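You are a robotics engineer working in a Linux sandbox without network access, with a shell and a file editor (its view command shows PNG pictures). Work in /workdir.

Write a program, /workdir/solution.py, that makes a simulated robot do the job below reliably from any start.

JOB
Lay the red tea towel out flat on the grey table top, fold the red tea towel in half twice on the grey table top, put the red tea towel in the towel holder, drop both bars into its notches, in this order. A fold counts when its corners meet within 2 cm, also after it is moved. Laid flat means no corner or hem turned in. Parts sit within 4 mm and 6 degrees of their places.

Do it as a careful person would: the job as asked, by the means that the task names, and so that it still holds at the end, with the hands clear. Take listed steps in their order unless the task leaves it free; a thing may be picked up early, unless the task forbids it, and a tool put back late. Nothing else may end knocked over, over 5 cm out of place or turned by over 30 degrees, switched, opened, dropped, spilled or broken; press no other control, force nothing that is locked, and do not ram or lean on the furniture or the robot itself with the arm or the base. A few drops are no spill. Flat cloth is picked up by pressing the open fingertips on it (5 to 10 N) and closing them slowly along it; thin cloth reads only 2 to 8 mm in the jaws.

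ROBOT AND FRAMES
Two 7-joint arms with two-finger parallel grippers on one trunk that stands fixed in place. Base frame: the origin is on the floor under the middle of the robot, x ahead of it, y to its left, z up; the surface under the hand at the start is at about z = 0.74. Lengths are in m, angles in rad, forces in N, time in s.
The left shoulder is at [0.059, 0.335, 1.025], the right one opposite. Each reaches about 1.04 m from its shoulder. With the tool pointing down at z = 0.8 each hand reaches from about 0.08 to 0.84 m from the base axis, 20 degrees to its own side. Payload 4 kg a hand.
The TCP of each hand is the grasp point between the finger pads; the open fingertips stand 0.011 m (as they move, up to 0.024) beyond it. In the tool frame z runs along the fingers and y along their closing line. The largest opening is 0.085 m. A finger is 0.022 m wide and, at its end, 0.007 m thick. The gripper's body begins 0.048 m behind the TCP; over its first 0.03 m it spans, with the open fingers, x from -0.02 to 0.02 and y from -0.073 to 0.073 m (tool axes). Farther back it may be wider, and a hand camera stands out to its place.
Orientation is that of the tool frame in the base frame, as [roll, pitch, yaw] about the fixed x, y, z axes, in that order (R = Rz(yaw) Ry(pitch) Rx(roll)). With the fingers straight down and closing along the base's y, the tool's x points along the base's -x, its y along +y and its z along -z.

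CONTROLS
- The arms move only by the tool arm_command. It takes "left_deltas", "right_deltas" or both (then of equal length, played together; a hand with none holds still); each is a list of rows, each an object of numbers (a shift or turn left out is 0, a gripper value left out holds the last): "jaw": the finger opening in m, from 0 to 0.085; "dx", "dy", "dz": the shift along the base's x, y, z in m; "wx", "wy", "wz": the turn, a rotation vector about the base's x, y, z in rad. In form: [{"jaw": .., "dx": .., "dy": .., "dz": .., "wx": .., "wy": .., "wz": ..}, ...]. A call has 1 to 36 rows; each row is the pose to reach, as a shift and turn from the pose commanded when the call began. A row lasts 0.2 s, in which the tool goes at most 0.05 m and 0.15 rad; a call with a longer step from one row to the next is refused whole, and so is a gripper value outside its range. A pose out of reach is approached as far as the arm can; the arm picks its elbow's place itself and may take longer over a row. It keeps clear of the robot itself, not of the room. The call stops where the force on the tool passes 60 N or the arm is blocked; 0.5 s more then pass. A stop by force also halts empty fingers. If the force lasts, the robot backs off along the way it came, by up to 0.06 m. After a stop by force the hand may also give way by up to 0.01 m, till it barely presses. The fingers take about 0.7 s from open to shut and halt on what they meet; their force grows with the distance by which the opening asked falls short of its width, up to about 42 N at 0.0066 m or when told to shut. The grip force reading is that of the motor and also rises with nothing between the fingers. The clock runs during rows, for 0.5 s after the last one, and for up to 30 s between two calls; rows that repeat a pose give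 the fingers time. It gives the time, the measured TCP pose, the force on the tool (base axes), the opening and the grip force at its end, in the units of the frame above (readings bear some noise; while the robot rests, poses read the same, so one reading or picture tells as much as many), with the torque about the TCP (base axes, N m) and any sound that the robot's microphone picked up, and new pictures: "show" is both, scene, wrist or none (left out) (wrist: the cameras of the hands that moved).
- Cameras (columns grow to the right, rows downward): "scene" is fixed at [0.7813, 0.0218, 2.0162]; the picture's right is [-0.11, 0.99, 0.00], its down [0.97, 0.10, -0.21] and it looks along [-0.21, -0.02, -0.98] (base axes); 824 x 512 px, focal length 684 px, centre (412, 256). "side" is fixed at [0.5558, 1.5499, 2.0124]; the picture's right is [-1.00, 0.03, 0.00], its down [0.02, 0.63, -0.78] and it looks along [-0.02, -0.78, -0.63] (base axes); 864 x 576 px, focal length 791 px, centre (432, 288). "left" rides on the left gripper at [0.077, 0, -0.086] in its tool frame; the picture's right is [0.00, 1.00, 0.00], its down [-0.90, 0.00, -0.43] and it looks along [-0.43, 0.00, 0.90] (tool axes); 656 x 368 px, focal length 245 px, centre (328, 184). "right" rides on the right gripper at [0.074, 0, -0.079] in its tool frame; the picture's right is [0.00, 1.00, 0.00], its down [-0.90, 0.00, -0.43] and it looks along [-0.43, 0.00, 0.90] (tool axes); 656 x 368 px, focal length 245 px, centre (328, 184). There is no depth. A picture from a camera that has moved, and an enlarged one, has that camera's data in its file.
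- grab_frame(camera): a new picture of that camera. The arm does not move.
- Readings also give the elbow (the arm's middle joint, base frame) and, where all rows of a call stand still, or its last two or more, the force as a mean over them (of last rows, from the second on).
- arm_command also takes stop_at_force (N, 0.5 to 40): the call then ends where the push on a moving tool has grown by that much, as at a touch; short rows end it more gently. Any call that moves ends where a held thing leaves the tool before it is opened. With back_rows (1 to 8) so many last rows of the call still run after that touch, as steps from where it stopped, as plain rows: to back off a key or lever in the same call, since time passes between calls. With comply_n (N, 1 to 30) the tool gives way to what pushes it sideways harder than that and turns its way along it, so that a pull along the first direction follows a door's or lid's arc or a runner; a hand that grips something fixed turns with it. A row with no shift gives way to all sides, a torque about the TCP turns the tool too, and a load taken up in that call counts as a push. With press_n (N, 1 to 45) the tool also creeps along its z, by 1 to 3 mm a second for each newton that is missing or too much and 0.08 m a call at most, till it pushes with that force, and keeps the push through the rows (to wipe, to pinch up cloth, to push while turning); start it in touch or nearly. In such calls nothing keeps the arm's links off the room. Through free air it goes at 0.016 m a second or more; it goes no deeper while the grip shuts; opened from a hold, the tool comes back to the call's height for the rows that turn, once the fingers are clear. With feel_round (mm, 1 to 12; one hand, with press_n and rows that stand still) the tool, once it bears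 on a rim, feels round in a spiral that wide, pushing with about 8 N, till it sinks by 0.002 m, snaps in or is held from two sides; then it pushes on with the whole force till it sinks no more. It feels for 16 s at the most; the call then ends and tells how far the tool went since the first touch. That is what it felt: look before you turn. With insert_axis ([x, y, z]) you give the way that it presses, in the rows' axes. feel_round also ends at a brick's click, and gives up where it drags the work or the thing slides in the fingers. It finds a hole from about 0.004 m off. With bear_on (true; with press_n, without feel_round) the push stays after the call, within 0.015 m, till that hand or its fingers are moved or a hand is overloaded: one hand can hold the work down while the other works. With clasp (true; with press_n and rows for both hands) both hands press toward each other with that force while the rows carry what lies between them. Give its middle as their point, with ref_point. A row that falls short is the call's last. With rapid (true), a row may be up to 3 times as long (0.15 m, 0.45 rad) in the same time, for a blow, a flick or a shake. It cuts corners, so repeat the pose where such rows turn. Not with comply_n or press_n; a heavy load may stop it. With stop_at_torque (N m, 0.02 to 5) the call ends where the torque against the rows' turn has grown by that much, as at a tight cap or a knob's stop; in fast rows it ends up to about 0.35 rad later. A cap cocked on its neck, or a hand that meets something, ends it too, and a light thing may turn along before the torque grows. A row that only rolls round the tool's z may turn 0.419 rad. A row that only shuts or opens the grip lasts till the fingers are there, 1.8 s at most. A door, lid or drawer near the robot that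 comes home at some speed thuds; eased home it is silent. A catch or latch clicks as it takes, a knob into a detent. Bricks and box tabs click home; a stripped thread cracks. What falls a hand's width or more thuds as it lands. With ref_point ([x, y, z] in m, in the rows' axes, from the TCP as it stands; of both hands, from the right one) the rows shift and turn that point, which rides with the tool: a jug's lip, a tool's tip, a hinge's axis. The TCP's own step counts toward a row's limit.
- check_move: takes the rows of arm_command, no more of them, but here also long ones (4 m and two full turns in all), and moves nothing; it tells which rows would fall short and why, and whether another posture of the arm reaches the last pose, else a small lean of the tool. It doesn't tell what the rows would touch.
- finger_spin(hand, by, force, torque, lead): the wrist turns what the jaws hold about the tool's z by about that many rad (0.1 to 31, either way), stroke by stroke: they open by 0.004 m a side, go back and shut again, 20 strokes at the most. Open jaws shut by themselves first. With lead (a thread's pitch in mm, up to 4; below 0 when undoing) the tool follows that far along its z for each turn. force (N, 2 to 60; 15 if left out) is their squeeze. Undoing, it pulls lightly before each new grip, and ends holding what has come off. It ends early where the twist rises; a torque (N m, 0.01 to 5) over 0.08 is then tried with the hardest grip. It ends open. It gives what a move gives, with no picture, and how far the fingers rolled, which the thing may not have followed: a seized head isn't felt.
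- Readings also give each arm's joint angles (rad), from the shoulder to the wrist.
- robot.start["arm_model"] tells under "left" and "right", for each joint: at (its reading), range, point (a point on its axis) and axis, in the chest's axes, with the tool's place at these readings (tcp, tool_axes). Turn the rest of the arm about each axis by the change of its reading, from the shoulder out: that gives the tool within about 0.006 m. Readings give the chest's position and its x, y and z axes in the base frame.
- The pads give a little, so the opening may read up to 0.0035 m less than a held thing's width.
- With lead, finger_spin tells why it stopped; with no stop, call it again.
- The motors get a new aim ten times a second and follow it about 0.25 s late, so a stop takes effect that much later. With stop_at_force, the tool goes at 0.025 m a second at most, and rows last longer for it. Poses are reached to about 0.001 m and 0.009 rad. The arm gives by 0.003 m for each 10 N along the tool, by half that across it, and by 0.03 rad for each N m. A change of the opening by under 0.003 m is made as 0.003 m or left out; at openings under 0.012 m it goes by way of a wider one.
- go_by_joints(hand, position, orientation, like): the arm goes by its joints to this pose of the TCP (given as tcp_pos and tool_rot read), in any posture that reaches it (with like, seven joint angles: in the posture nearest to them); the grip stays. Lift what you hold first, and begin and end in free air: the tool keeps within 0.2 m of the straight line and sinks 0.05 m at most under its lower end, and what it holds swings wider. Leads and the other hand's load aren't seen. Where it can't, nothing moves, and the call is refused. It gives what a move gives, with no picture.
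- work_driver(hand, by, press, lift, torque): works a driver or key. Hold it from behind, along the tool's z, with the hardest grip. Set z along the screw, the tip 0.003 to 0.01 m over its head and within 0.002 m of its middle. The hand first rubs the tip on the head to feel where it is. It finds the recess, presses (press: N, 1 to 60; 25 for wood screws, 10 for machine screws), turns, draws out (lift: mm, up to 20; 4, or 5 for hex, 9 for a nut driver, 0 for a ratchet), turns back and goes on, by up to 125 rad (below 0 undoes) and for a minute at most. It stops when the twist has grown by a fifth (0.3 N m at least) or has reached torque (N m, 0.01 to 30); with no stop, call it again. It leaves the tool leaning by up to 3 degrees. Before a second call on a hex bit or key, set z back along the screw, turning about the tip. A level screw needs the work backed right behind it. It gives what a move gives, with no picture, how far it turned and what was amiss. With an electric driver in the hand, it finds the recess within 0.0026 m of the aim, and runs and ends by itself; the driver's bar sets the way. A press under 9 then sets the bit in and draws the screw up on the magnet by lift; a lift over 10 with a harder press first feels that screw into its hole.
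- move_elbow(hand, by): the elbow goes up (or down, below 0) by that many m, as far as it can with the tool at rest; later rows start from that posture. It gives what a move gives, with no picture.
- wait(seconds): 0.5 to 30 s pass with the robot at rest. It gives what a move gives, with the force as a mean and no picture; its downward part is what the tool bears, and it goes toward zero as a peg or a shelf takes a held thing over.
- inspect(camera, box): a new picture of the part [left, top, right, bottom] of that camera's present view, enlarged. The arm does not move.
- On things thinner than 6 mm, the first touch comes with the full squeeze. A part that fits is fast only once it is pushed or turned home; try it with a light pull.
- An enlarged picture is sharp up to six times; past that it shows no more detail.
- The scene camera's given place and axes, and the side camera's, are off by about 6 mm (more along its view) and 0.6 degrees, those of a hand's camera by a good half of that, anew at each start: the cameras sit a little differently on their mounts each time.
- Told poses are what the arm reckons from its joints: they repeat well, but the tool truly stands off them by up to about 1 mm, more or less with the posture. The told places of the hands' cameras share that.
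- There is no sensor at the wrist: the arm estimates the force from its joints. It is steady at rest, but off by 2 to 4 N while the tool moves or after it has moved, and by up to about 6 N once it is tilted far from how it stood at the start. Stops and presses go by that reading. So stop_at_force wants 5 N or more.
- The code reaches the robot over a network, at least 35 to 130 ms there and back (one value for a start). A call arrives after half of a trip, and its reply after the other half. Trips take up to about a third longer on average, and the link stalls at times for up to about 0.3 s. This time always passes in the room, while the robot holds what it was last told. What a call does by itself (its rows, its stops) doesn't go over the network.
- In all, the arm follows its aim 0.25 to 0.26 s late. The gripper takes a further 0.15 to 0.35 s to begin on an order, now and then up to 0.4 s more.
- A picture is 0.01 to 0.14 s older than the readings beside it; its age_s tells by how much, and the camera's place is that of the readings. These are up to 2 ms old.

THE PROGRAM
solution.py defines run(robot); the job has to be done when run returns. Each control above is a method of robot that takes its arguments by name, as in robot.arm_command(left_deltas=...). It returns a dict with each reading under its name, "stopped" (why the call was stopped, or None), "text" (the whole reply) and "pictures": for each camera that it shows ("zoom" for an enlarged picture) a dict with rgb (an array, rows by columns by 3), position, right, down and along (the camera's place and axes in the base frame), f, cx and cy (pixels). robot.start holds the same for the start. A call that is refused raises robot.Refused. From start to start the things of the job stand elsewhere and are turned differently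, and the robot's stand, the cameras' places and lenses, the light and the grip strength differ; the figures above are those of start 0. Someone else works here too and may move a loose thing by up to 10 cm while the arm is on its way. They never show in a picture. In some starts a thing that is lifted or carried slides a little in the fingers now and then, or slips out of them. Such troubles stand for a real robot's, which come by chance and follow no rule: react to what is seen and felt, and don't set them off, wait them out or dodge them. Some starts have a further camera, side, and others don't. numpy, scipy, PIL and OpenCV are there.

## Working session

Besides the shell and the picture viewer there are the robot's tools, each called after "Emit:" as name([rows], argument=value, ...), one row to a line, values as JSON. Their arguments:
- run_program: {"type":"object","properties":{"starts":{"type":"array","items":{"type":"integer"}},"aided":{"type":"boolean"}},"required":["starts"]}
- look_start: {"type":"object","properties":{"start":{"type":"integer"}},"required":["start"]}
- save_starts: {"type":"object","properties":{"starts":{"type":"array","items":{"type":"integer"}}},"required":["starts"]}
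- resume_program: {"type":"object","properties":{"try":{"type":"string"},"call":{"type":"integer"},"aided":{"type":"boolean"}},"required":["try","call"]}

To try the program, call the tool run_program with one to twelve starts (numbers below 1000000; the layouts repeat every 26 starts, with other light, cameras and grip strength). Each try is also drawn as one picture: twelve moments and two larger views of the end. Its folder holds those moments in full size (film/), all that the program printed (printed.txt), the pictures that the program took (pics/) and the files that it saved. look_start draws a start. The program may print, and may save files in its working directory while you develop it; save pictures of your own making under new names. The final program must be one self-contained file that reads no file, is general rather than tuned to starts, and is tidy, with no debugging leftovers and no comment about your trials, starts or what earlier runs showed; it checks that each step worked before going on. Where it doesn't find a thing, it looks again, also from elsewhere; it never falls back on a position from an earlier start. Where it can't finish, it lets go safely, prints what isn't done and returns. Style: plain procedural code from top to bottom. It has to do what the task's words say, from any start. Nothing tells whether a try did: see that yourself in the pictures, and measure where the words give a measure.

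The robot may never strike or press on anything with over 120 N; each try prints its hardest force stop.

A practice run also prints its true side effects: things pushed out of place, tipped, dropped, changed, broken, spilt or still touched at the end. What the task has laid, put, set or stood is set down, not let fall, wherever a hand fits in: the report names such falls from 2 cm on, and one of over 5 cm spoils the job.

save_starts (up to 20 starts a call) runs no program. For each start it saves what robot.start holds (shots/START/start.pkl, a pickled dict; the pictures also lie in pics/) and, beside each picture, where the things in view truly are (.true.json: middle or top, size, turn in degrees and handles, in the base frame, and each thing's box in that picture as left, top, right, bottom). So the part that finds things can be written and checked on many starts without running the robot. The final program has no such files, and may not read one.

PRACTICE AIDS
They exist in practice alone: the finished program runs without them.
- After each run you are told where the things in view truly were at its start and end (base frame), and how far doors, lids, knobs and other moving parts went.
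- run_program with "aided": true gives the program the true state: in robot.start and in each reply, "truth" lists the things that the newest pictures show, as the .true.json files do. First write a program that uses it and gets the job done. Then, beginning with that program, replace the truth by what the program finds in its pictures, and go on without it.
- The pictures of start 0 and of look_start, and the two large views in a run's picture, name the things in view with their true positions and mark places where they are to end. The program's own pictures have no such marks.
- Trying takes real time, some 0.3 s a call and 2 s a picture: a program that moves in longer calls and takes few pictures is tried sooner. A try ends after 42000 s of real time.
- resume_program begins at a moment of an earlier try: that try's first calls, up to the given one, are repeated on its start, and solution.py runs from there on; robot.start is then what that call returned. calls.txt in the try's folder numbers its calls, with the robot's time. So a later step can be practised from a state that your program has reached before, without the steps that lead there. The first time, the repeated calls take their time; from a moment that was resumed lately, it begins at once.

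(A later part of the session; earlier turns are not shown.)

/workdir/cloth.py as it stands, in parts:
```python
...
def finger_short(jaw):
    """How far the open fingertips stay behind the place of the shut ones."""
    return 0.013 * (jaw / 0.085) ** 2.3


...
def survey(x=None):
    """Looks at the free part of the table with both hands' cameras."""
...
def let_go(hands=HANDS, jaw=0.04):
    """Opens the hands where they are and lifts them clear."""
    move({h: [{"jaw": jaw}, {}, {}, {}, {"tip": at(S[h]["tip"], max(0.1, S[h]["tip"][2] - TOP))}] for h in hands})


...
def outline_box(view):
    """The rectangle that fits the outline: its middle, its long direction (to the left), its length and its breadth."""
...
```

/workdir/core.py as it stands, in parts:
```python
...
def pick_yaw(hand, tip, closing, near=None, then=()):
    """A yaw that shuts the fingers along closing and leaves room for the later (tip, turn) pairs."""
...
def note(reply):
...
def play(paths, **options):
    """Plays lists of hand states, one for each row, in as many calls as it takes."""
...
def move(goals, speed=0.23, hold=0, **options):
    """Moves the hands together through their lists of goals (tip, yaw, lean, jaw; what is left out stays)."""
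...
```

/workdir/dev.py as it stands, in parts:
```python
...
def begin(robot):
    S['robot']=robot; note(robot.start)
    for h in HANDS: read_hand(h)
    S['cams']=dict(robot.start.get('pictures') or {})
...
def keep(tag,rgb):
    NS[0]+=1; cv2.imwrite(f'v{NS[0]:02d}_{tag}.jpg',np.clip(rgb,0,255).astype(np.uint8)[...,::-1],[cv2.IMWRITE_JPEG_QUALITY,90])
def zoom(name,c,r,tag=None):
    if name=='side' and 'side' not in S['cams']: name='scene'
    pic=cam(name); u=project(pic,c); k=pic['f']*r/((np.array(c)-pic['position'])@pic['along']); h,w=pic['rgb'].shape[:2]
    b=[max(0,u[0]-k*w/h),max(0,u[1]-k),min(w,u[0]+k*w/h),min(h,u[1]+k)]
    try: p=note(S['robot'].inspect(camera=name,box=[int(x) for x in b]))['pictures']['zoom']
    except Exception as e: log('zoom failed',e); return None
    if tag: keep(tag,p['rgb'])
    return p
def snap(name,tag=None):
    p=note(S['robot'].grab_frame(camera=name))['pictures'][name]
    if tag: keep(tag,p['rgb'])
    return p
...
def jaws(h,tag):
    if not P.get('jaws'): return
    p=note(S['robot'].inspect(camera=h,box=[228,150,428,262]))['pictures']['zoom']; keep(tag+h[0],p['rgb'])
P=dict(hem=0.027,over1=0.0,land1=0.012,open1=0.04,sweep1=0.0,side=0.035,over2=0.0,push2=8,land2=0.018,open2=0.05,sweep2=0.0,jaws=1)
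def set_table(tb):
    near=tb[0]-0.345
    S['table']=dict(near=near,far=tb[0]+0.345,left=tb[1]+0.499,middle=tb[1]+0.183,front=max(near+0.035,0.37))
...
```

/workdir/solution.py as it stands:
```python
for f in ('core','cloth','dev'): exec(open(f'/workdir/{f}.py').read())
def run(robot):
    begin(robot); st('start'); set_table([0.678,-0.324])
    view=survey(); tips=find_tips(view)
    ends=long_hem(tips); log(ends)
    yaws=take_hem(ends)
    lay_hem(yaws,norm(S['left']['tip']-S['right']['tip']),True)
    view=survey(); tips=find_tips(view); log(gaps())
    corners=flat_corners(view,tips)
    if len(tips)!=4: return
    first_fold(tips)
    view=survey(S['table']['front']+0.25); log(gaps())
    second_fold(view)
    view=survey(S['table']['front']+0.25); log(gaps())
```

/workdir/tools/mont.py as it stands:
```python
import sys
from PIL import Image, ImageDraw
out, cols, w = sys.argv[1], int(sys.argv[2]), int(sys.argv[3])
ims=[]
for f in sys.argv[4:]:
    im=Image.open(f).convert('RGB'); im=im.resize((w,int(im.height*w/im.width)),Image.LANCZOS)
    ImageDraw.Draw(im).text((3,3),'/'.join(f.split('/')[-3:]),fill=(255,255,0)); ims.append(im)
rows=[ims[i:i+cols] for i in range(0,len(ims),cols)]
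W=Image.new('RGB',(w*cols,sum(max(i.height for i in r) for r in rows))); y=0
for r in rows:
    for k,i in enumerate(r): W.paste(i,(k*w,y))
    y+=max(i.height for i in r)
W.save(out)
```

```bash
cd /workdir; cat runs/007_start11/log.txt | cut -c1-600; python3 tools/mont.py /tmp/m1.png 3 450 runs/007_start11/v*.jpg
```

```text
[start] t=78.1 real=5 l:[0.574, 0.029, 1.07] y180 w=0.0304 F=[-1.5, -1.6, 1.4] r:[0.574, -0.31, 1.069] y180 w=0.03 F=[0.1, -1.5, 0.7]
       [[0.752, -0.384, 0.75], [0.433, -0.329, 0.741], [0.533, 0.156, 0.741], [0.779, 0.104, 0.746]] 0.83 0.766 
[survey] t=81.1 real=9 l:[0.5, 0.011, 1.11] y90 w=0.0604 F=[0.1, -1.5, 0.7] r:[0.5, -0.294, 1.11] y270 w=0.06 F=[0.1, -0.9, 0.4]
       [[0.752, -0.384, 0.75], [0.433, -0.329, 0.741], [0.533, 0.156, 0.741], [0.779, 0.104, 0.746]] 0.83 0.766 
{'left': ({'point': array([0.52757962, 0.16168712]), 'inward': array([ 0.46414574, -0.88575885]), 'edges': (array([-0.26063226, -0.96543815]), array([ 0.96097136, -0.27664788])), 'angle': 1.5541692762433028, 'blunt': 0.0048011744326811965, 'weave': 0.629606339914709, 'runs': [0.468, 0.232], 'ends': [array([ 0.43304499, -0.29400258]), array([0.75482602, 0.10953559])], 'clean': True}, array([-0.19582991, -0.98063788])), 'right': ({'point': array([ 0.42879856, -0.33077895]), 'inward': array([0.80768992, 0.58960749]), 'edges': (array([ 0.987486  , -0.15770667]), array([0.11114453, 0.99380425])), '
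[shut] t=89.4 real=34 l:[0.551, 0.136, 0.742] y75 w=0.0012 F=[-3.8, -0.9, 9.2] r:[0.459, -0.315, 0.742] y264 w=0.002 F=[-0.8, -0.2, 4.8]
       [[0.744, -0.386, 0.748], [0.458, -0.329, 0.745], [0.548, 0.147, 0.74], [0.778, 0.105, 0.746]] 0.79 0.766 
   off left 0.3093 stopped in row 3 (left hand): the held thing left the tool; the commanded pose is now the measured one []
   off right 0.3156 stopped in row 3 (left hand): the held thing left the tool; the commanded pose is now the measured one []
```

View /tmp/m1.png

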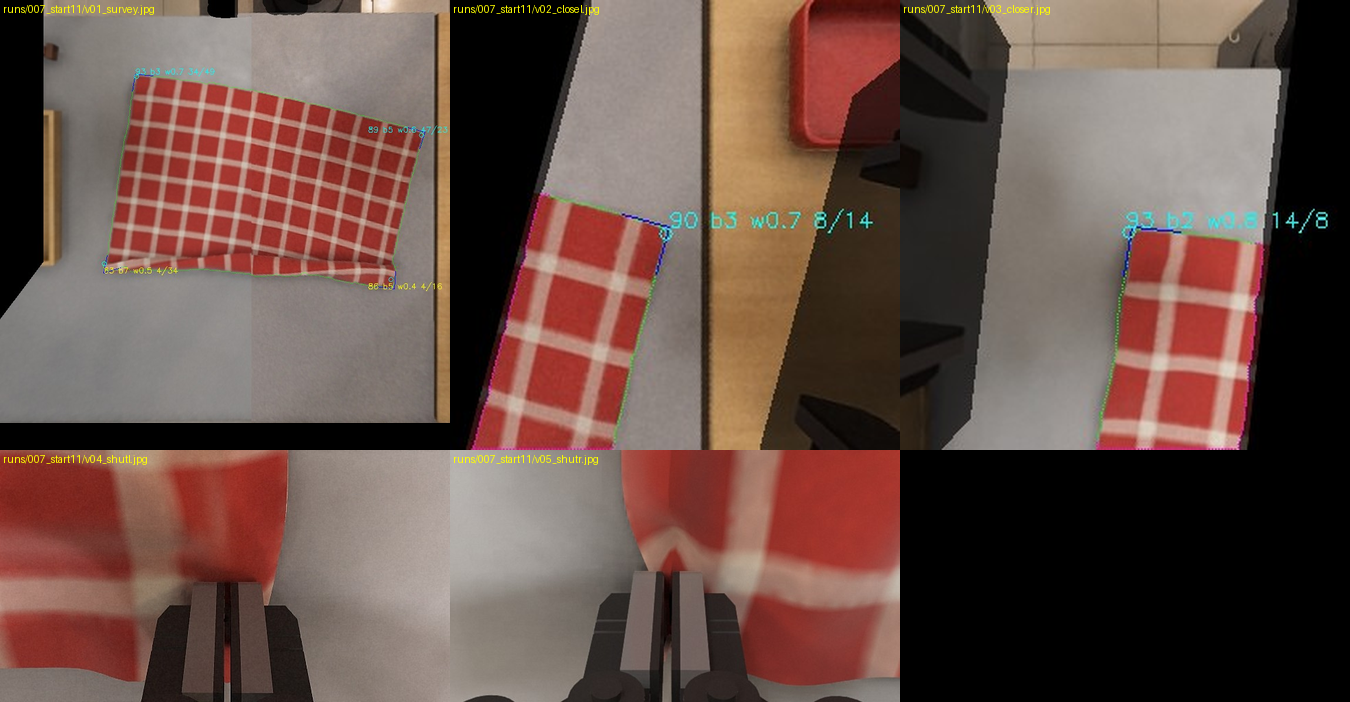

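```bash
cd /workdir; sed -i 's/P=dict(hem=0.027/P=dict(hem=0.034/' dev.py; sed -i 's/ends=long_hem(tips); log(ends)/ends=long_hem(tips)/' solution.py
```

```text
(no output)
```

Emit:
resume_program(try="005_start11", call=26, aided=true)

```text
start 11: the program ran to its end; ended at 150 s after 35 calls; force stops 0; side effects: none; picture: runs/008_start11/film.png
truly, at the start (base frame, m): red tea towel middle [0.568, -0.104, 0.767], its own corners [[0.526, -0.025, 0.742], [0.468, -0.141, 0.744], [0.629, -0.243, 0.741], [0.663, 0.013, 0.741]], 20% lying open; grey table top top [0.678, -0.324, 0.74], turned -90.0 degrees; towel holder top [0.618, -0.624, 0.748], turned -90.0 degrees; dark wooden bar middle [0.376, -0.602, 0.751], turned 172.0 degrees; dark wooden bar middle [0.454, -0.64, 0.751], turned -178.0 degrees; towel holder middle [0.618, -0.624, 0.77], turned -90.0 degrees
truly, at the end (base frame, m): red tea towel middle [0.63, -0.253, 0.746], its own corners [[0.7, -0.398, 0.746], [0.693, -0.397, 0.76], [0.68, -0.373, 0.744], [0.716, -0.198, 0.746]], 27% lying open; grey table top top [0.678, -0.324, 0.74], turned -90.0 degrees; towel holder top [0.618, -0.624, 0.748], turned -90.0 degrees; dark wooden bar middle [0.376, -0.602, 0.751], turned 172.0 degrees; dark wooden bar middle [0.454, -0.64, 0.751], turned -178.0 degrees
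```

```bash
cd /workdir; cat runs/008_start11/log.txt | cut -c1-300; python3 tools/mont.py /tmp/m1.png 4 420 runs/008_start11/v*.jpg
```

```text
[start] t=78.1 real=5 l:[0.574, 0.029, 1.07] y180 w=0.0304 F=[-1.5, -1.6, 1.4] r:[0.574, -0.31, 1.069] y180 w=0.03 F=[0.1, -1.5, 0.7]
       [[0.752, -0.384, 0.75], [0.433, -0.329, 0.741], [0.533, 0.156, 0.741], [0.779, 0.104, 0.746]] 0.83 0.766 
[survey] t=81.1 real=10 l:[0.5, 0.011, 1.11] y90 w=0.0604 F=[0.1, -1.5, 0.7] r:[0.5, -0.294, 1.11] y270 w=0.06 F=[0.1, -0.9, 0.4]
       [[0.752, -0.384, 0.75], [0.433, -0.329, 0.741], [0.533, 0.156, 0.741], [0.779, 0.104, 0.746]] 0.83 0.766 
[shut] t=88.8 real=37 l:[0.558, 0.135, 0.742] y75 w=0.0024 F=[-3.4, -0.1, 8.5] r:[0.466, -0.317, 0.741] y264 w=0.0024 F=[-1.5, -0.9, 6.0]
       [[0.733, -0.392, 0.748], [0.464, -0.327, 0.748], [0.561, 0.146, 0.741], [0.778, 0.099, 0.746]] 0.78 0.765 
   off left 0.0174 stopped in row 6 (left hand): the force on the tool changed by as much as was asked; the commanded pose now lies on the row's line, as far along as the tool got []
   off right 0.0161 stopped in row 6 (left hand): the force on the tool changed by as much as was asked; the commanded pose now lies on the row's line, as far along as the tool got []
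hem span 0.4705
[taut] t=94.1 real=74 l:[0.539, 0.097, 1.107] y89 w=0.0024 F=[0.8, -3.4, 0.5] r:[0.54, -0.379, 1.11] y270 w=0.0024 F=[1.2, 0.2, 1.0]
       [[0.555, -0.393, 0.797], [0.54, -0.39, 1.116], [0.539, 0.109, 1.106], [0.557, 0.101, 0.784]] 0.07 1.126 
[laid] t=101.6 real=135 l:[0.39, 0.094, 0.744] y90 w=0.0024 F=[-0.4, -4.5, 1.7] r:[0.39, -0.377, 0.746] y270 w=0.0024 F=[2.7, -0.6, 5.0]
       [[0.688, -0.399, 0.756], [0.389, -0.388, 0.752], [0.39, 0.106, 0.742], [0.717, 0.096, 0.746]] 0.92 0.762 
[survey] t=107.7 real=157 l:[0.5, 0.01, 1.112] y90 w=0.0604 F=[-0.4, -0.8, 0.9] r:[0.499, -0.293, 1.11] y270 w=0.0604 F=[0.0, -1.3, 0.2]
       [[0.689, -0.4, 0.756], [0.375, -0.388, 0.741], [0.384, 0.102, 0.741], [0.716, 0.095, 0.746]] 0.93 0.756 
[0.315, 0.332, 0.496, 0.49, 0.588, 0.591]
sides [0.334, 0.348, 0.499, 0.503] area 0.1691
[shut] t=115.2 real=188 l:[0.41, 0.087, 0.742] y87 w=0.0032 F=[-2.5, -2.6, 6.0] r:[0.401, -0.375, 0.742] y264 w=0.0116 F=[-0.2, -0.8, 5.5]
       [[0.688, -0.398, 0.756], [0.399, -0.389, 0.741], [0.41, 0.101, 0.742], [0.713, 0.097, 0.746]] 0.89 0.758 
[over] t=118.9 real=216 l:[0.682, 0.084, 0.75] y87 w=0.0028 F=[-1.3, -3.2, 0.9] r:[0.661, -0.387, 0.749] y264 w=0.0116 F=[0.2, -0.3, -0.4]
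       [[0.689, -0.398, 0.756], [0.656, -0.399, 0.747], [0.683, 0.097, 0.75], [0.718, 0.096, 0.746]] 0.47 0.765 
[open] t=121.0 real=230 l:[0.682, 0.084, 0.75] y87 w=0.04 F=[-0.5, -1.4, 0.4] r:[0.662, -0.387, 0.749] y264 w=0.0404 F=[0.5, -2.1, -0.4]
       [[0.691, -0.398, 0.755], [0.663, -0.394, 0.756], [0.685, 0.083, 0.767], [0.719, 0.095, 0.746]] 0.48 0.77 
[survey] t=125.6 real=242 l:[0.619, 0.011, 1.11] y90 w=0.06 F=[-1.5, -2.9, 0.3] r:[0.619, -0.293, 1.109] y270 w=0.0604 F=[-0.1, -1.1, -0.1]
       [[0.698, -0.399, 0.751], [0.686, -0.399, 0.761], [0.719, 0.085, 0.757], [0.719, 0.096, 0.745]] 0.48 0.761 
[0.016, 0.016, 0.495, 0.485, 0.484, 0.496]
box [0.623, -0.148] [0.047, 0.999] 0.5021 0.1733
[shut] t=135.9 real=275 l:[0.401, 0.352, 1.04] y90 w=0.06 F=[-0.7, -1.2, -1.9] r:[0.634, 0.07, 0.742] y177 w=0.0036 F=[-1.2, 0.6, 7.0]
       [[0.697, -0.397, 0.751], [0.684, -0.397, 0.762], [0.715, 0.091, 0.757], [0.711, 0.099, 0.744]] 0.48 0.763 
[over] t=141.3 real=311 l:[0.401, 0.352, 1.04] y90 w=0.06 F=[-0.1, -0.9, -1.4] r:[0.612, -0.365, 0.752] y177 w=0.0028 F=[0.8, -0.5, 1.9]
       [[0.7, -0.398, 0.746], [0.693, -0.397, 0.76], [0.68, -0.373, 0.744], [0.716, -0.198, 0.746]] 0.27 0.773 
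[open] t=143.5 real=322 l:[0.401, 0.352, 1.04] y90 w=0.06 F=[-0.2, -1.0, -1.4] r:[0.611, -0.366, 0.752] y177 w=0.0496 F=[0.5, -1.1, 1.4]
       [[0.7, -0.398, 0.746], [0.693, -0.397, 0.76], [0.68, -0.373, 0.744], [0.716, -0.198, 0.746]] 0.27 0.774 
[survey] t=149.5 real=337 l:[0.619, 0.012, 1.111] y90 w=0.06 F=[0.0, -1.3, 0.6] r:[0.62, -0.293, 1.11] y270 w=0.0608 F=[0.7, -1.3, 1.1]
       [[0.7, -0.398, 0.746], [0.693, -0.397, 0.76], [0.68, -0.373, 0.744], [0.716, -0.198, 0.746]] 0.27 0.77 
[0.016, 0.179, 0.201, 0.032, 0.032, 0.201]
```

View /tmp/m1.png

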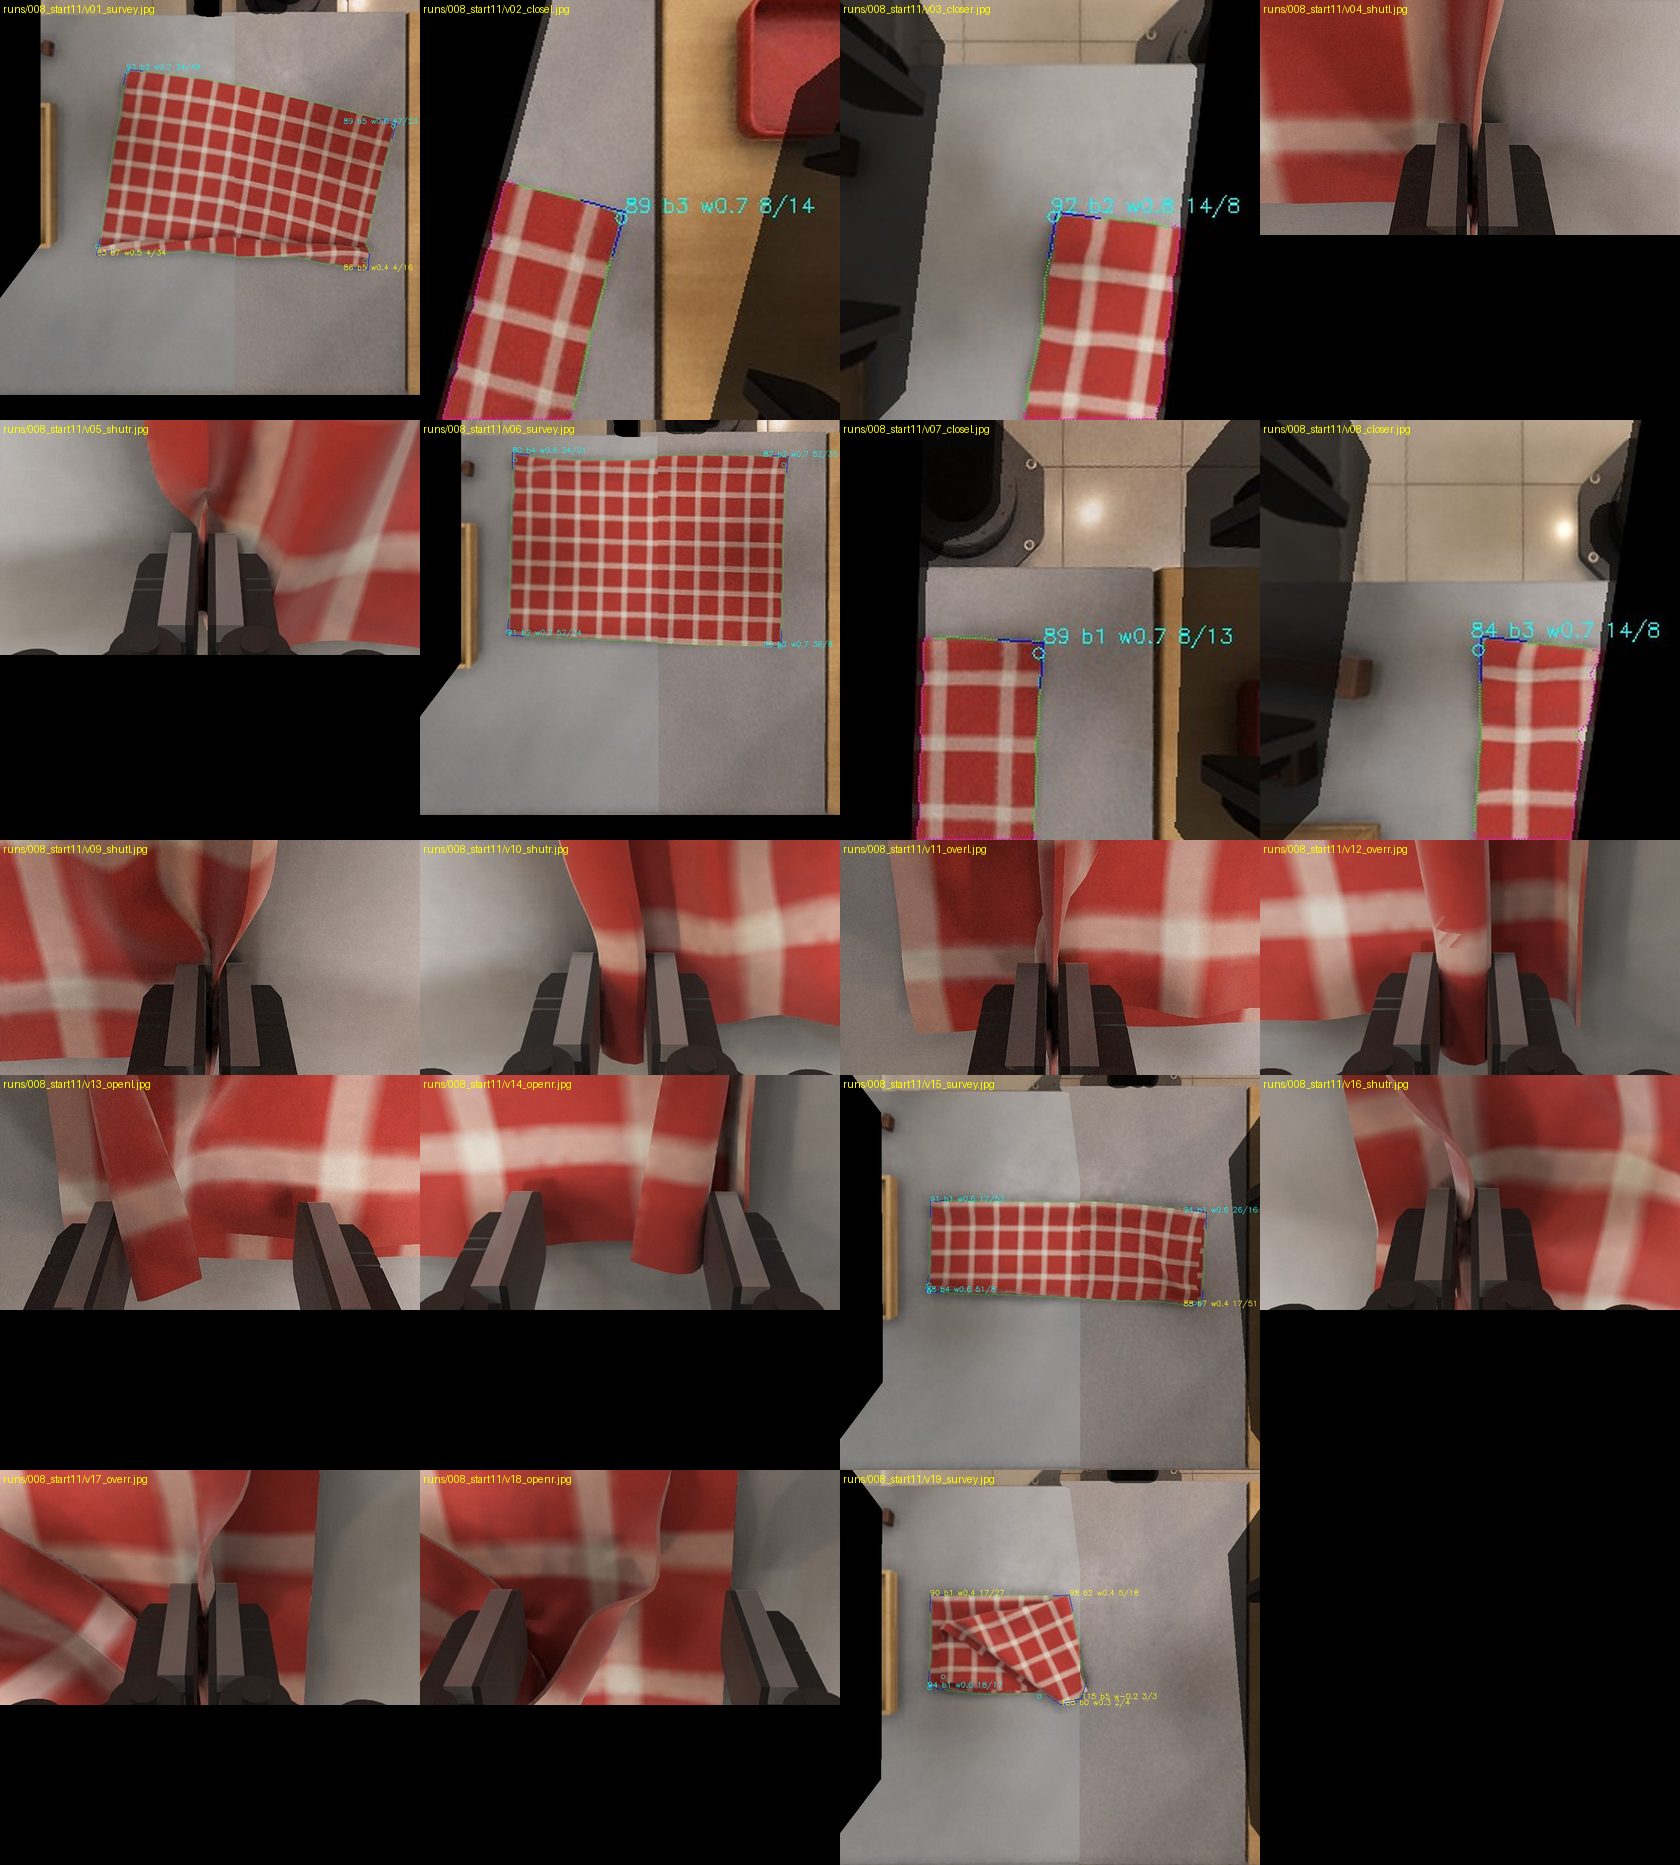

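```bash
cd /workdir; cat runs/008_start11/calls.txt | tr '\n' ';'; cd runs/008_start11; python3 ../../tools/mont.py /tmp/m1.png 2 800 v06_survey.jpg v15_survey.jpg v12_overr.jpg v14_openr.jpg
```

```text
1 5.2 s arm_command;2 7.2 s arm_command;3 9.0 s arm_command;4 12.7 s arm_command;5 17.1 s arm_command;6 17.2 s inspect;7 20.2 s arm_command;8 22.4 s arm_command;9 24.1 s arm_command;10 32.1 s arm_command;11 35.6 s arm_command;12 38.9 s arm_command;13 39.0 s inspect;14 41.7 s arm_command;15 46.5 s arm_command;16 49.5 s arm_command;17 51.3 s arm_command;18 59.7 s arm_command;19 63.4 s arm_command;20 67.0 s arm_command;21 67.0 s grab_frame;22 67.1 s grab_frame;23 67.2 s inspect;24 71.3 s arm_command;25 74.4 s arm_command;26 78.1 s arm_command;27 81.1 s arm_command;28 84.2 s arm_command;29 86.1 s arm_command;30 88.8 s arm_command;31 88.9 s inspect;32 89.0 s inspect;33 92.3 s arm_command;34 94.1 s arm_command;35 97.5 s arm_command;36 101.6 s arm_command;37 104.4 s arm_command;38 107.7 s arm_command;39 110.1 s arm_command;40 111.9 s arm_command;41 115.2 s arm_command;42 115.2 s inspect;43 115.3 s inspect;44 118.9 s arm_command;45 119.0 s inspect;46 119.0 s inspect;47 121.0 s arm_command;48 121.1 s inspect;49 121.1 s inspect;50 123.7 s arm_command;51 125.6 s arm_command;52 129.2 s arm_command;53 133.1 s arm_command;54 135.9 s arm_command;55 136.1 s inspect;56 141.3 s arm_command;57 141.3 s inspect;58 143.5 s arm_command;59 143.6 s inspect;60 145.5 s arm_command;61 149.5 s arm_command;
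```

View /tmp/m1.png

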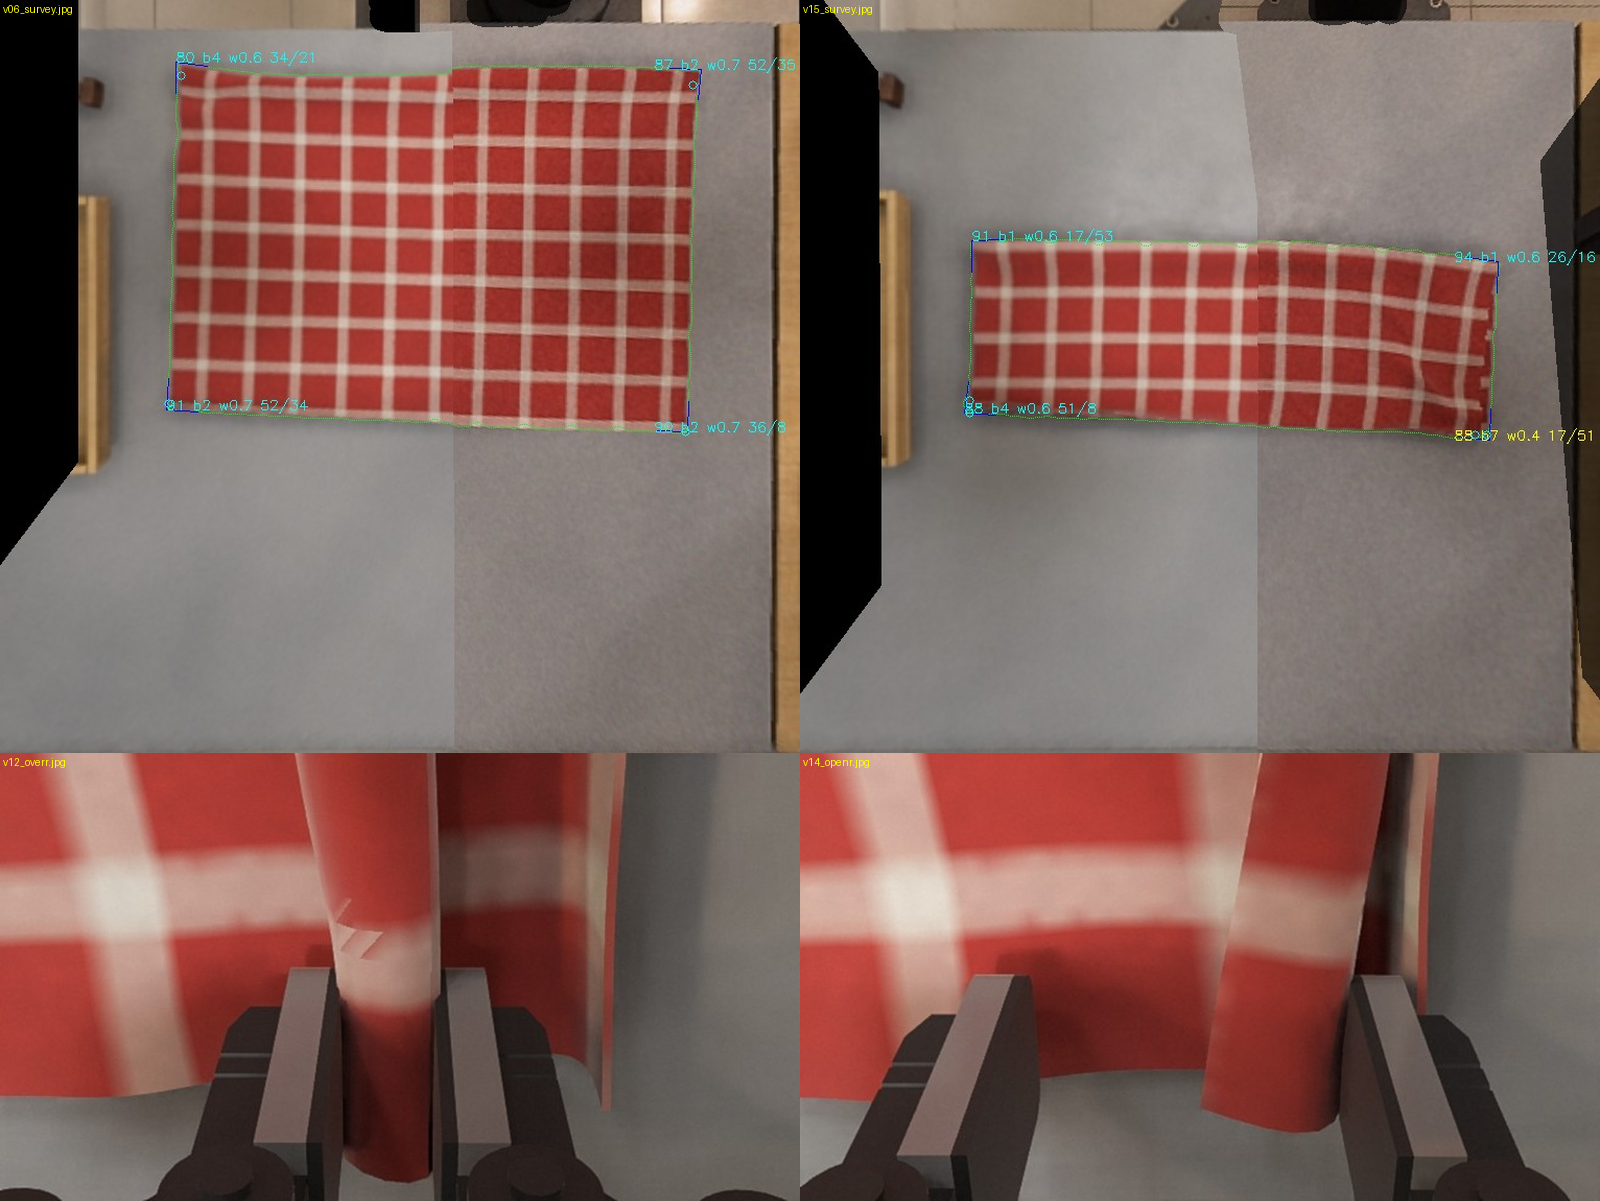

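```bash
cd /workdir
cat > solution.py <<'EOF'
for f in ('core','cloth','dev'): exec(open(f'/workdir/{f}.py').read())
def xpinch(jobs,push):
    # job: edge, inward, outer (pad position from edge, + = on cloth), inner, h (height of inner over outer), fix
    goals={};paths={}
    for h,(edge,d,outer,inner,hh,fix) in jobs.items():
        gap=inner-outer; xy=edge+d*(inner+outer)/2
        yaw=pick_yaw(h,at(xy,0),d,near=math.pi)
        L=lambda g:d*min(math.asin(hh/(g+0.007)) if hh<g+0.007 else 1,0.3)
        goals[h]=[{'tip':at(xy,0.06),'yaw':yaw,'lean':L(gap),'jaw':gap},{'tip':at(xy,0.02)},{'tip':at(xy,0.009-finger_short(gap))}]
        paths[h]=[{'jaw':gap*k,'lean':L(gap*k),'shift':np.r_[d*fix*gap*(1-k)/2,0]} for k in [1.0]*5+list(np.linspace(1,0,9)[1:])+[0.0]]
    move(goals,speed=0.18)
    play({h:[{**S[h],'jaw':r['jaw'],'lean':r['lean'],'tip':S[h]['tip']+r['shift']} for r in p] for h,p in paths.items()},press_n=push)
    for h in jobs: jaws(h,'shut')
    st('shut')
def run(robot):
    begin(robot); st('start'); set_table([0.678,-0.324])
    c=tc()[:,:2]
    # ironing of the raised far corners
    pts={'left':c[2]+[-0.012,-0.012],'right':c[1]+[-0.012,0.014]}
    move({h:[{'tip':at(pts[h]-[0.03,0],0.06),'jaw':0.0},{'tip':at(pts[h]-[0.03,0],0.012)},{'tip':at(pts[h],0.012)},{'tip':at(pts[h],0.008)}] for h in HANDS},speed=0.15)
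    play({h:[dict(S[h])]*8 for h in HANDS},press_n=8); st('pressed')
    for h in HANDS: jaws(h,'press')
    move({h:{'tip':at(pts[h],0.07)} for h in HANDS},hold=3); st('ironed')
    for h in HANDS: jaws(h,'ironed')
    T=[({'left':(0.012,0.052,0,0),'right':(-0.012,0.04,0.003,1)},9),
       ({'left':(-0.012,0.045,0.004,0),'right':(0.012,0.062,0,0)},7)]
    for t,push in T:
        view=survey(0.62); middle,way,length,breadth=outline_box(view); log(t,push)
        jobs={h:(middle+SIDE[h]*way*length/2,-SIDE[h]*way,*t[h]) for h in HANDS}
        xpinch(jobs,push)
        home={h:S[h]['tip'][:2].copy() for h in HANDS}
        try:
            r=move({h:{'tip':at(home[h]+jobs[h][1]*0.05,0.12),'lean':(0,0)} for h in HANDS},hold=2,show='wrist'); st('up')
            for h in HANDS: keep('up'+h[0],r['pictures'][h]['rgb'])
        except Retry as e: log(e); st('lost')
        move({h:[{'tip':at(home[h],0.035)},{'tip':at(home[h],0.01)}] for h in HANDS},speed=0.12)
        let_go(jaw=0.06); st('down')
    survey(0.62)
EOF
```

```text
(no output)
```

Emit:
resume_program(try="008_start11", call=51, aided=true)

```text
start 11: the program ran to its end; ended at 174 s after 24 calls; force stops 0; side effects: none; picture: runs/009_start11/film.png
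truly, at the start (base frame, m): red tea towel middle [0.568, -0.104, 0.767], its own corners [[0.526, -0.025, 0.742], [0.468, -0.141, 0.744], [0.629, -0.243, 0.741], [0.663, 0.013, 0.741]], 20% lying open; grey table top top [0.678, -0.324, 0.74], turned -90.0 degrees; towel holder top [0.618, -0.624, 0.748], turned -90.0 degrees; dark wooden bar middle [0.376, -0.602, 0.751], turned 172.0 degrees; dark wooden bar middle [0.454, -0.64, 0.751], turned -178.0 degrees; towel holder middle [0.618, -0.624, 0.77], turned -90.0 degrees
truly, at the end (base frame, m): red tea towel middle [0.63, -0.141, 0.744], its own corners [[0.682, -0.394, 0.745], [0.683, -0.388, 0.758], [0.718, 0.096, 0.755], [0.725, 0.095, 0.743]], 47% lying open; grey table top top [0.678, -0.324, 0.74], turned -90.0 degrees; towel holder top [0.618, -0.624, 0.748], turned -90.0 degrees; dark wooden bar middle [0.376, -0.602, 0.751], turned 172.0 degrees; dark wooden bar middle [0.454, -0.64, 0.751], turned -178.0 degrees
```

```bash
cd /workdir; cat runs/009_start11/log.txt | cut -c1-300; python3 tools/mont.py /tmp/m1.png 4 420 runs/009_start11/v*.jpg
```

```text
[start] t=125.6 real=205 l:[0.619, 0.011, 1.11] y90 w=0.06 F=[-1.5, -2.9, 0.3] r:[0.619, -0.293, 1.11] y270 w=0.0604 F=[-0.1, -1.1, -0.1]
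       [[0.698, -0.399, 0.751], [0.686, -0.399, 0.761], [0.719, 0.085, 0.757], [0.719, 0.096, 0.745]] 0.48 0.761 
[pressed] t=132.4 real=234 l:[0.712, 0.071, 0.744] y90 w=0.0 F=[-3.5, 0.0, 8.1] r:[0.675, -0.385, 0.742] y270 w=0.0 F=[-0.9, -1.7, 8.4]
       [[0.701, -0.399, 0.745], [0.69, -0.399, 0.759], [0.724, 0.085, 0.755], [0.723, 0.094, 0.741]] 0.48 0.76 
   off left 0.0081 None []
[ironed] t=134.8 real=245 l:[0.705, 0.074, 0.802] y90 w=0.0 F=[0.4, -1.3, 0.0] r:[0.673, -0.385, 0.805] y270 w=0.0 F=[0.9, -1.2, 1.2]
       [[0.699, -0.399, 0.748], [0.687, -0.399, 0.76], [0.721, 0.085, 0.757], [0.721, 0.095, 0.742]] 0.48 0.761 
[survey] t=137.1 real=250 l:[0.619, 0.011, 1.11] y90 w=0.0604 F=[-2.3, -1.9, -0.8] r:[0.619, -0.292, 1.11] y270 w=0.0596 F=[0.1, -0.7, 0.5]
       [[0.699, -0.399, 0.748], [0.687, -0.399, 0.76], [0.721, 0.085, 0.757], [0.721, 0.095, 0.742]] 0.48 0.761 
{'left': (0.012, 0.052, 0, 0), 'right': (-0.012, 0.04, 0.003, 1)} 9
[shut] t=145.8 real=297 l:[0.636, 0.069, 0.743] y177 w=0.004 F=[-0.5, -1.3, 7.9] r:[0.614, -0.36, 0.742] y177 w=0.0028 F=[-0.4, -2.3, 8.4]
       [[0.693, -0.385, 0.75], [0.679, -0.386, 0.759], [0.701, 0.1, 0.773], [0.711, 0.105, 0.746]] 0.46 0.773 
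   off left 0.0081 None []
[up] t=148.3 real=318 l:[0.633, 0.021, 0.852] y177 w=0.004 F=[-1.7, 0.0, 0.9] r:[0.615, -0.309, 0.855] y177 w=0.002 F=[-0.7, -0.9, 1.0]
       [[0.66, -0.366, 0.81], [0.658, -0.357, 0.828], [0.7, 0.045, 0.88], [0.685, 0.045, 0.821]] 0.36 0.882 
[down] t=152.8 real=343 l:[0.636, 0.07, 0.84] y177 w=0.06 F=[-1.0, -1.8, 1.6] r:[0.615, -0.36, 0.84] y177 w=0.0604 F=[0.5, -1.2, 1.5]
       [[0.691, -0.381, 0.752], [0.678, -0.382, 0.757], [0.716, 0.102, 0.767], [0.688, 0.096, 0.741]] 0.47 0.77 
[survey] t=155.7 real=348 l:[0.62, 0.01, 1.11] y90 w=0.06 F=[0.2, 0.0, 0.0] r:[0.62, -0.293, 1.11] y270 w=0.0604 F=[0.3, -1.7, -0.8]
       [[0.691, -0.381, 0.752], [0.678, -0.382, 0.757], [0.716, 0.102, 0.767], [0.688, 0.096, 0.741]] 0.47 0.77 
{'left': (-0.012, 0.045, 0.004, 0), 'right': (0.012, 0.062, 0, 0)} 7
[shut] t=163.5 real=388 l:[0.641, 0.085, 0.743] y176 w=0.0032 F=[-3.4, -5.9, 7.8] r:[0.613, -0.336, 0.743] y176 w=0.0108 F=[1.2, 4.5, 7.9]
       [[0.667, -0.384, 0.76], [0.664, -0.381, 0.771], [0.721, 0.099, 0.757], [0.71, 0.097, 0.741]] 0.43 0.771 
   off left 0.0088 None []
[up] t=165.2 real=402 l:[0.638, 0.042, 0.854] y176 w=0.0028 F=[-0.6, 0.5, 0.5] r:[0.615, -0.291, 0.856] y176 w=0.01 F=[1.5, -1.3, 0.4]
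       [[0.649, -0.368, 0.835], [0.662, -0.359, 0.846], [0.705, 0.074, 0.846], [0.715, 0.096, 0.741]] 0.38 0.869 
[down] t=170.3 real=424 l:[0.642, 0.085, 0.841] y176 w=0.06 F=[-0.3, -1.8, 0.0] r:[0.612, -0.335, 0.839] y176 w=0.06 F=[0.9, -1.0, -0.2]
       [[0.682, -0.394, 0.745], [0.683, -0.388, 0.758], [0.718, 0.096, 0.755], [0.725, 0.095, 0.743]] 0.47 0.766 
[survey] t=174.2 real=430 l:[0.619, 0.011, 1.11] y90 w=0.06 F=[-0.7, -0.9, 1.8] r:[0.621, -0.294, 1.111] y270 w=0.0604 F=[-1.0, -1.3, -0.1]
       [[0.682, -0.394, 0.745], [0.683, -0.388, 0.758], [0.718, 0.096, 0.755], [0.725, 0.095, 0.743]] 0.47 0.766 
```

View /tmp/m1.png

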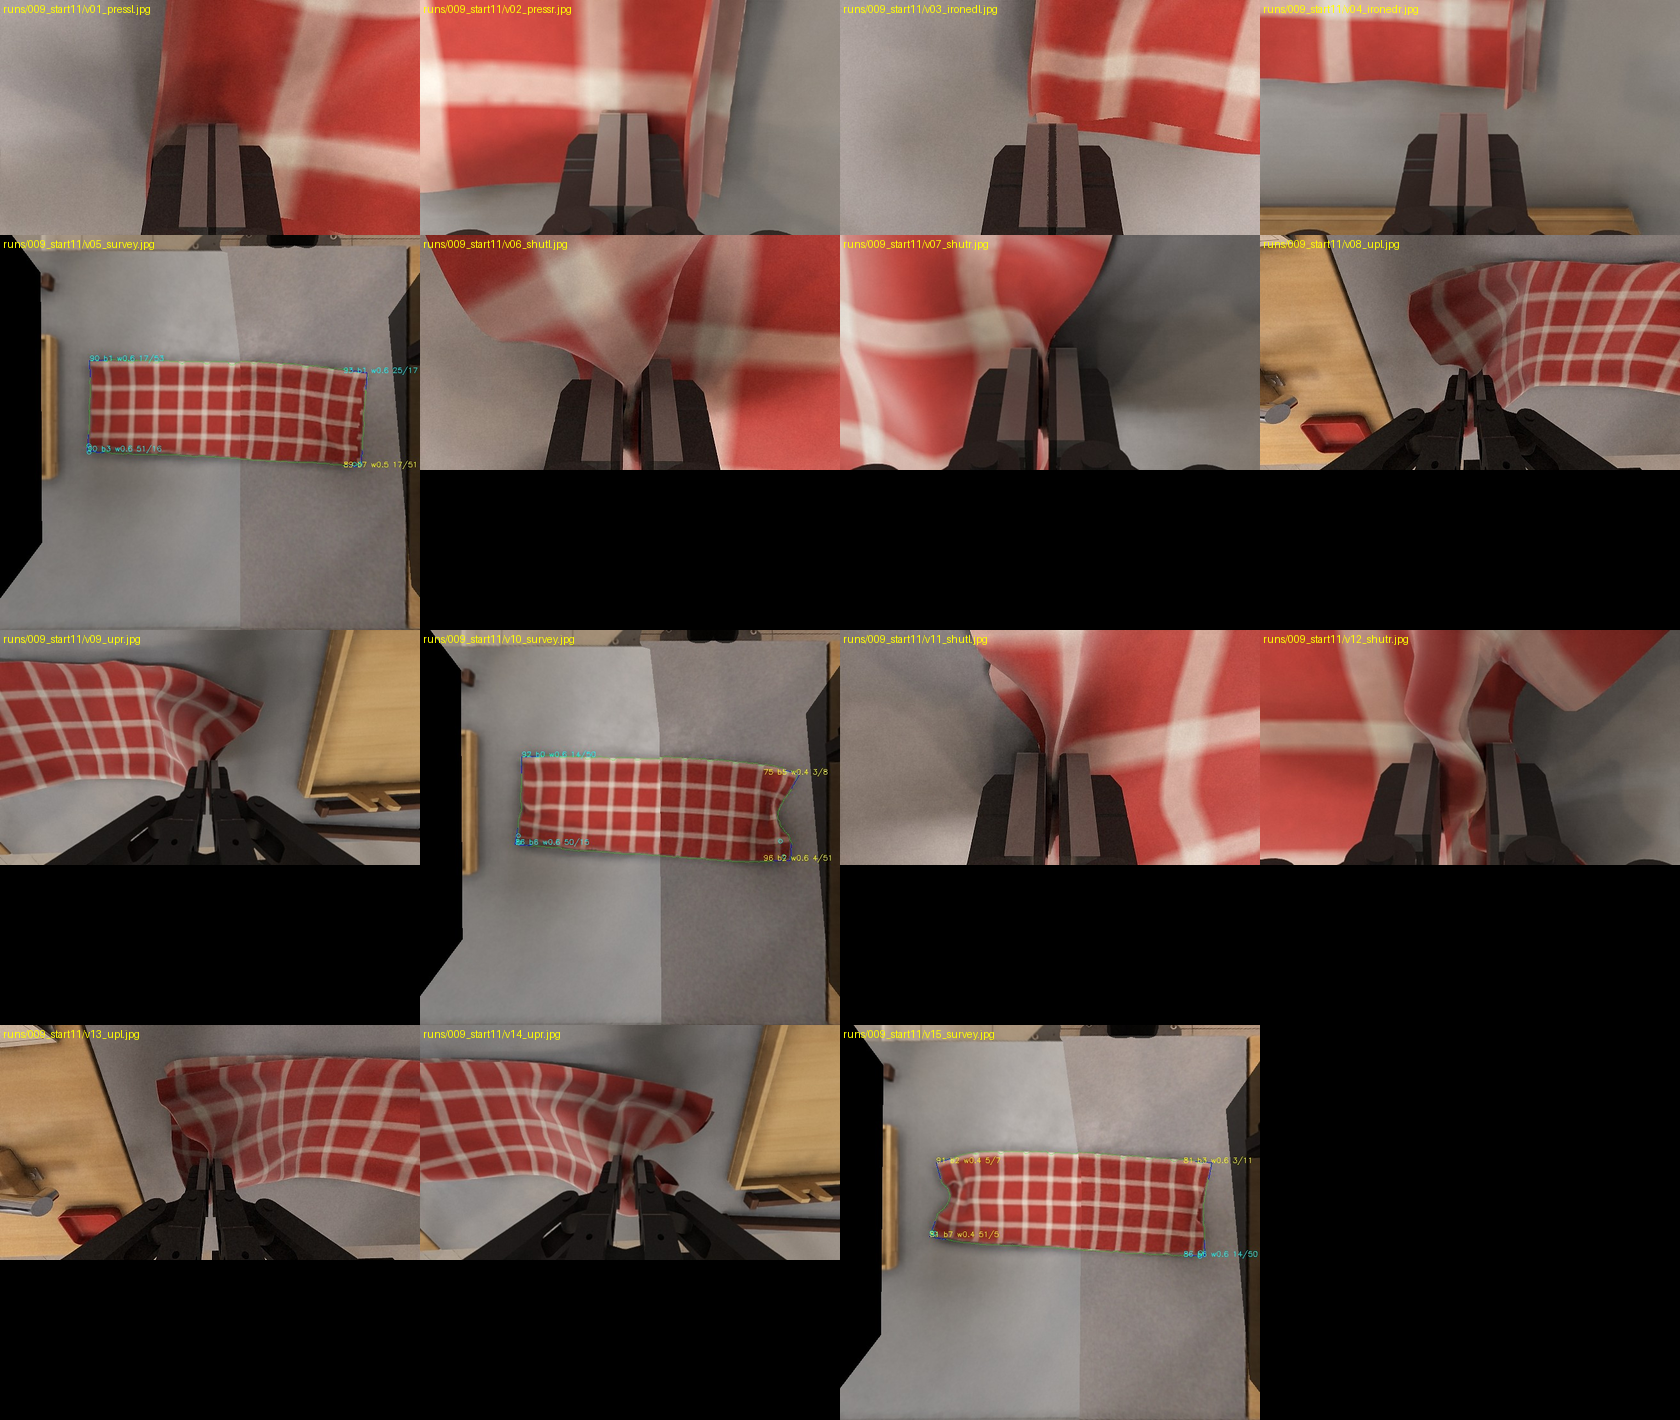

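```bash
cd /workdir
cp solution.py tools/exp009.py
cat > solution.py <<'EOF'
for f in ('core','cloth','dev'): exec(open(f'/workdir/{f}.py').read())
def run(robot):
    begin(robot); st('start'); set_table([0.678,-0.324])
    c=tc()[:,:2]
    pts={'left':c[2]+[0.004,-0.012],'right':c[1]+[0.012,0.014]}
    move({h:[{'tip':at(pts[h]-[0.04,0],0.06),'jaw':0.0},{'tip':at(pts[h]-[0.04,0],0.013)},{'tip':at(pts[h],0.013)},{'tip':at(pts[h],0.008)}] for h in HANDS},speed=0.12)
    for n in (6,30):
        play({h:[dict(S[h])]*n for h in HANDS},press_n=8); st('pressed')
        for h in HANDS: jaws(h,'press')
        move({h:{'tip':at(pts[h],0.05)} for h in HANDS},hold=3); st('ironed')
        for h in HANDS: jaws(h,'ironed')
        note(robot.wait(seconds=4)); snap('left'); st('waited')
        if n==6: move({h:[{'tip':at(pts[h]-[0.03,0],0.05)},{'tip':at(pts[h]-[0.03,0],0.013)},{'tip':at(pts[h],0.013)},{'tip':at(pts[h],0.008)}] for h in HANDS},speed=0.12)
    move({'left':{'tip':at(pts['left']+[0,0.1],0.03)},'right':{'tip':at(pts['right']+[0,-0.02],0.1)}})
    move({'left':{'tip':at(pts['left']+[-0.0,0.02],0.03),'lean':(0,0.6),'yaw':math.pi/2}})
    p=note(robot.inspect(camera='left',box=[178,60,478,228]))['pictures']['zoom']; keep('side',p['rgb'])
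    zoom('side',at([0.66,0.05],0.0),0.09,'far')
EOF
```

```text
(no output)
```

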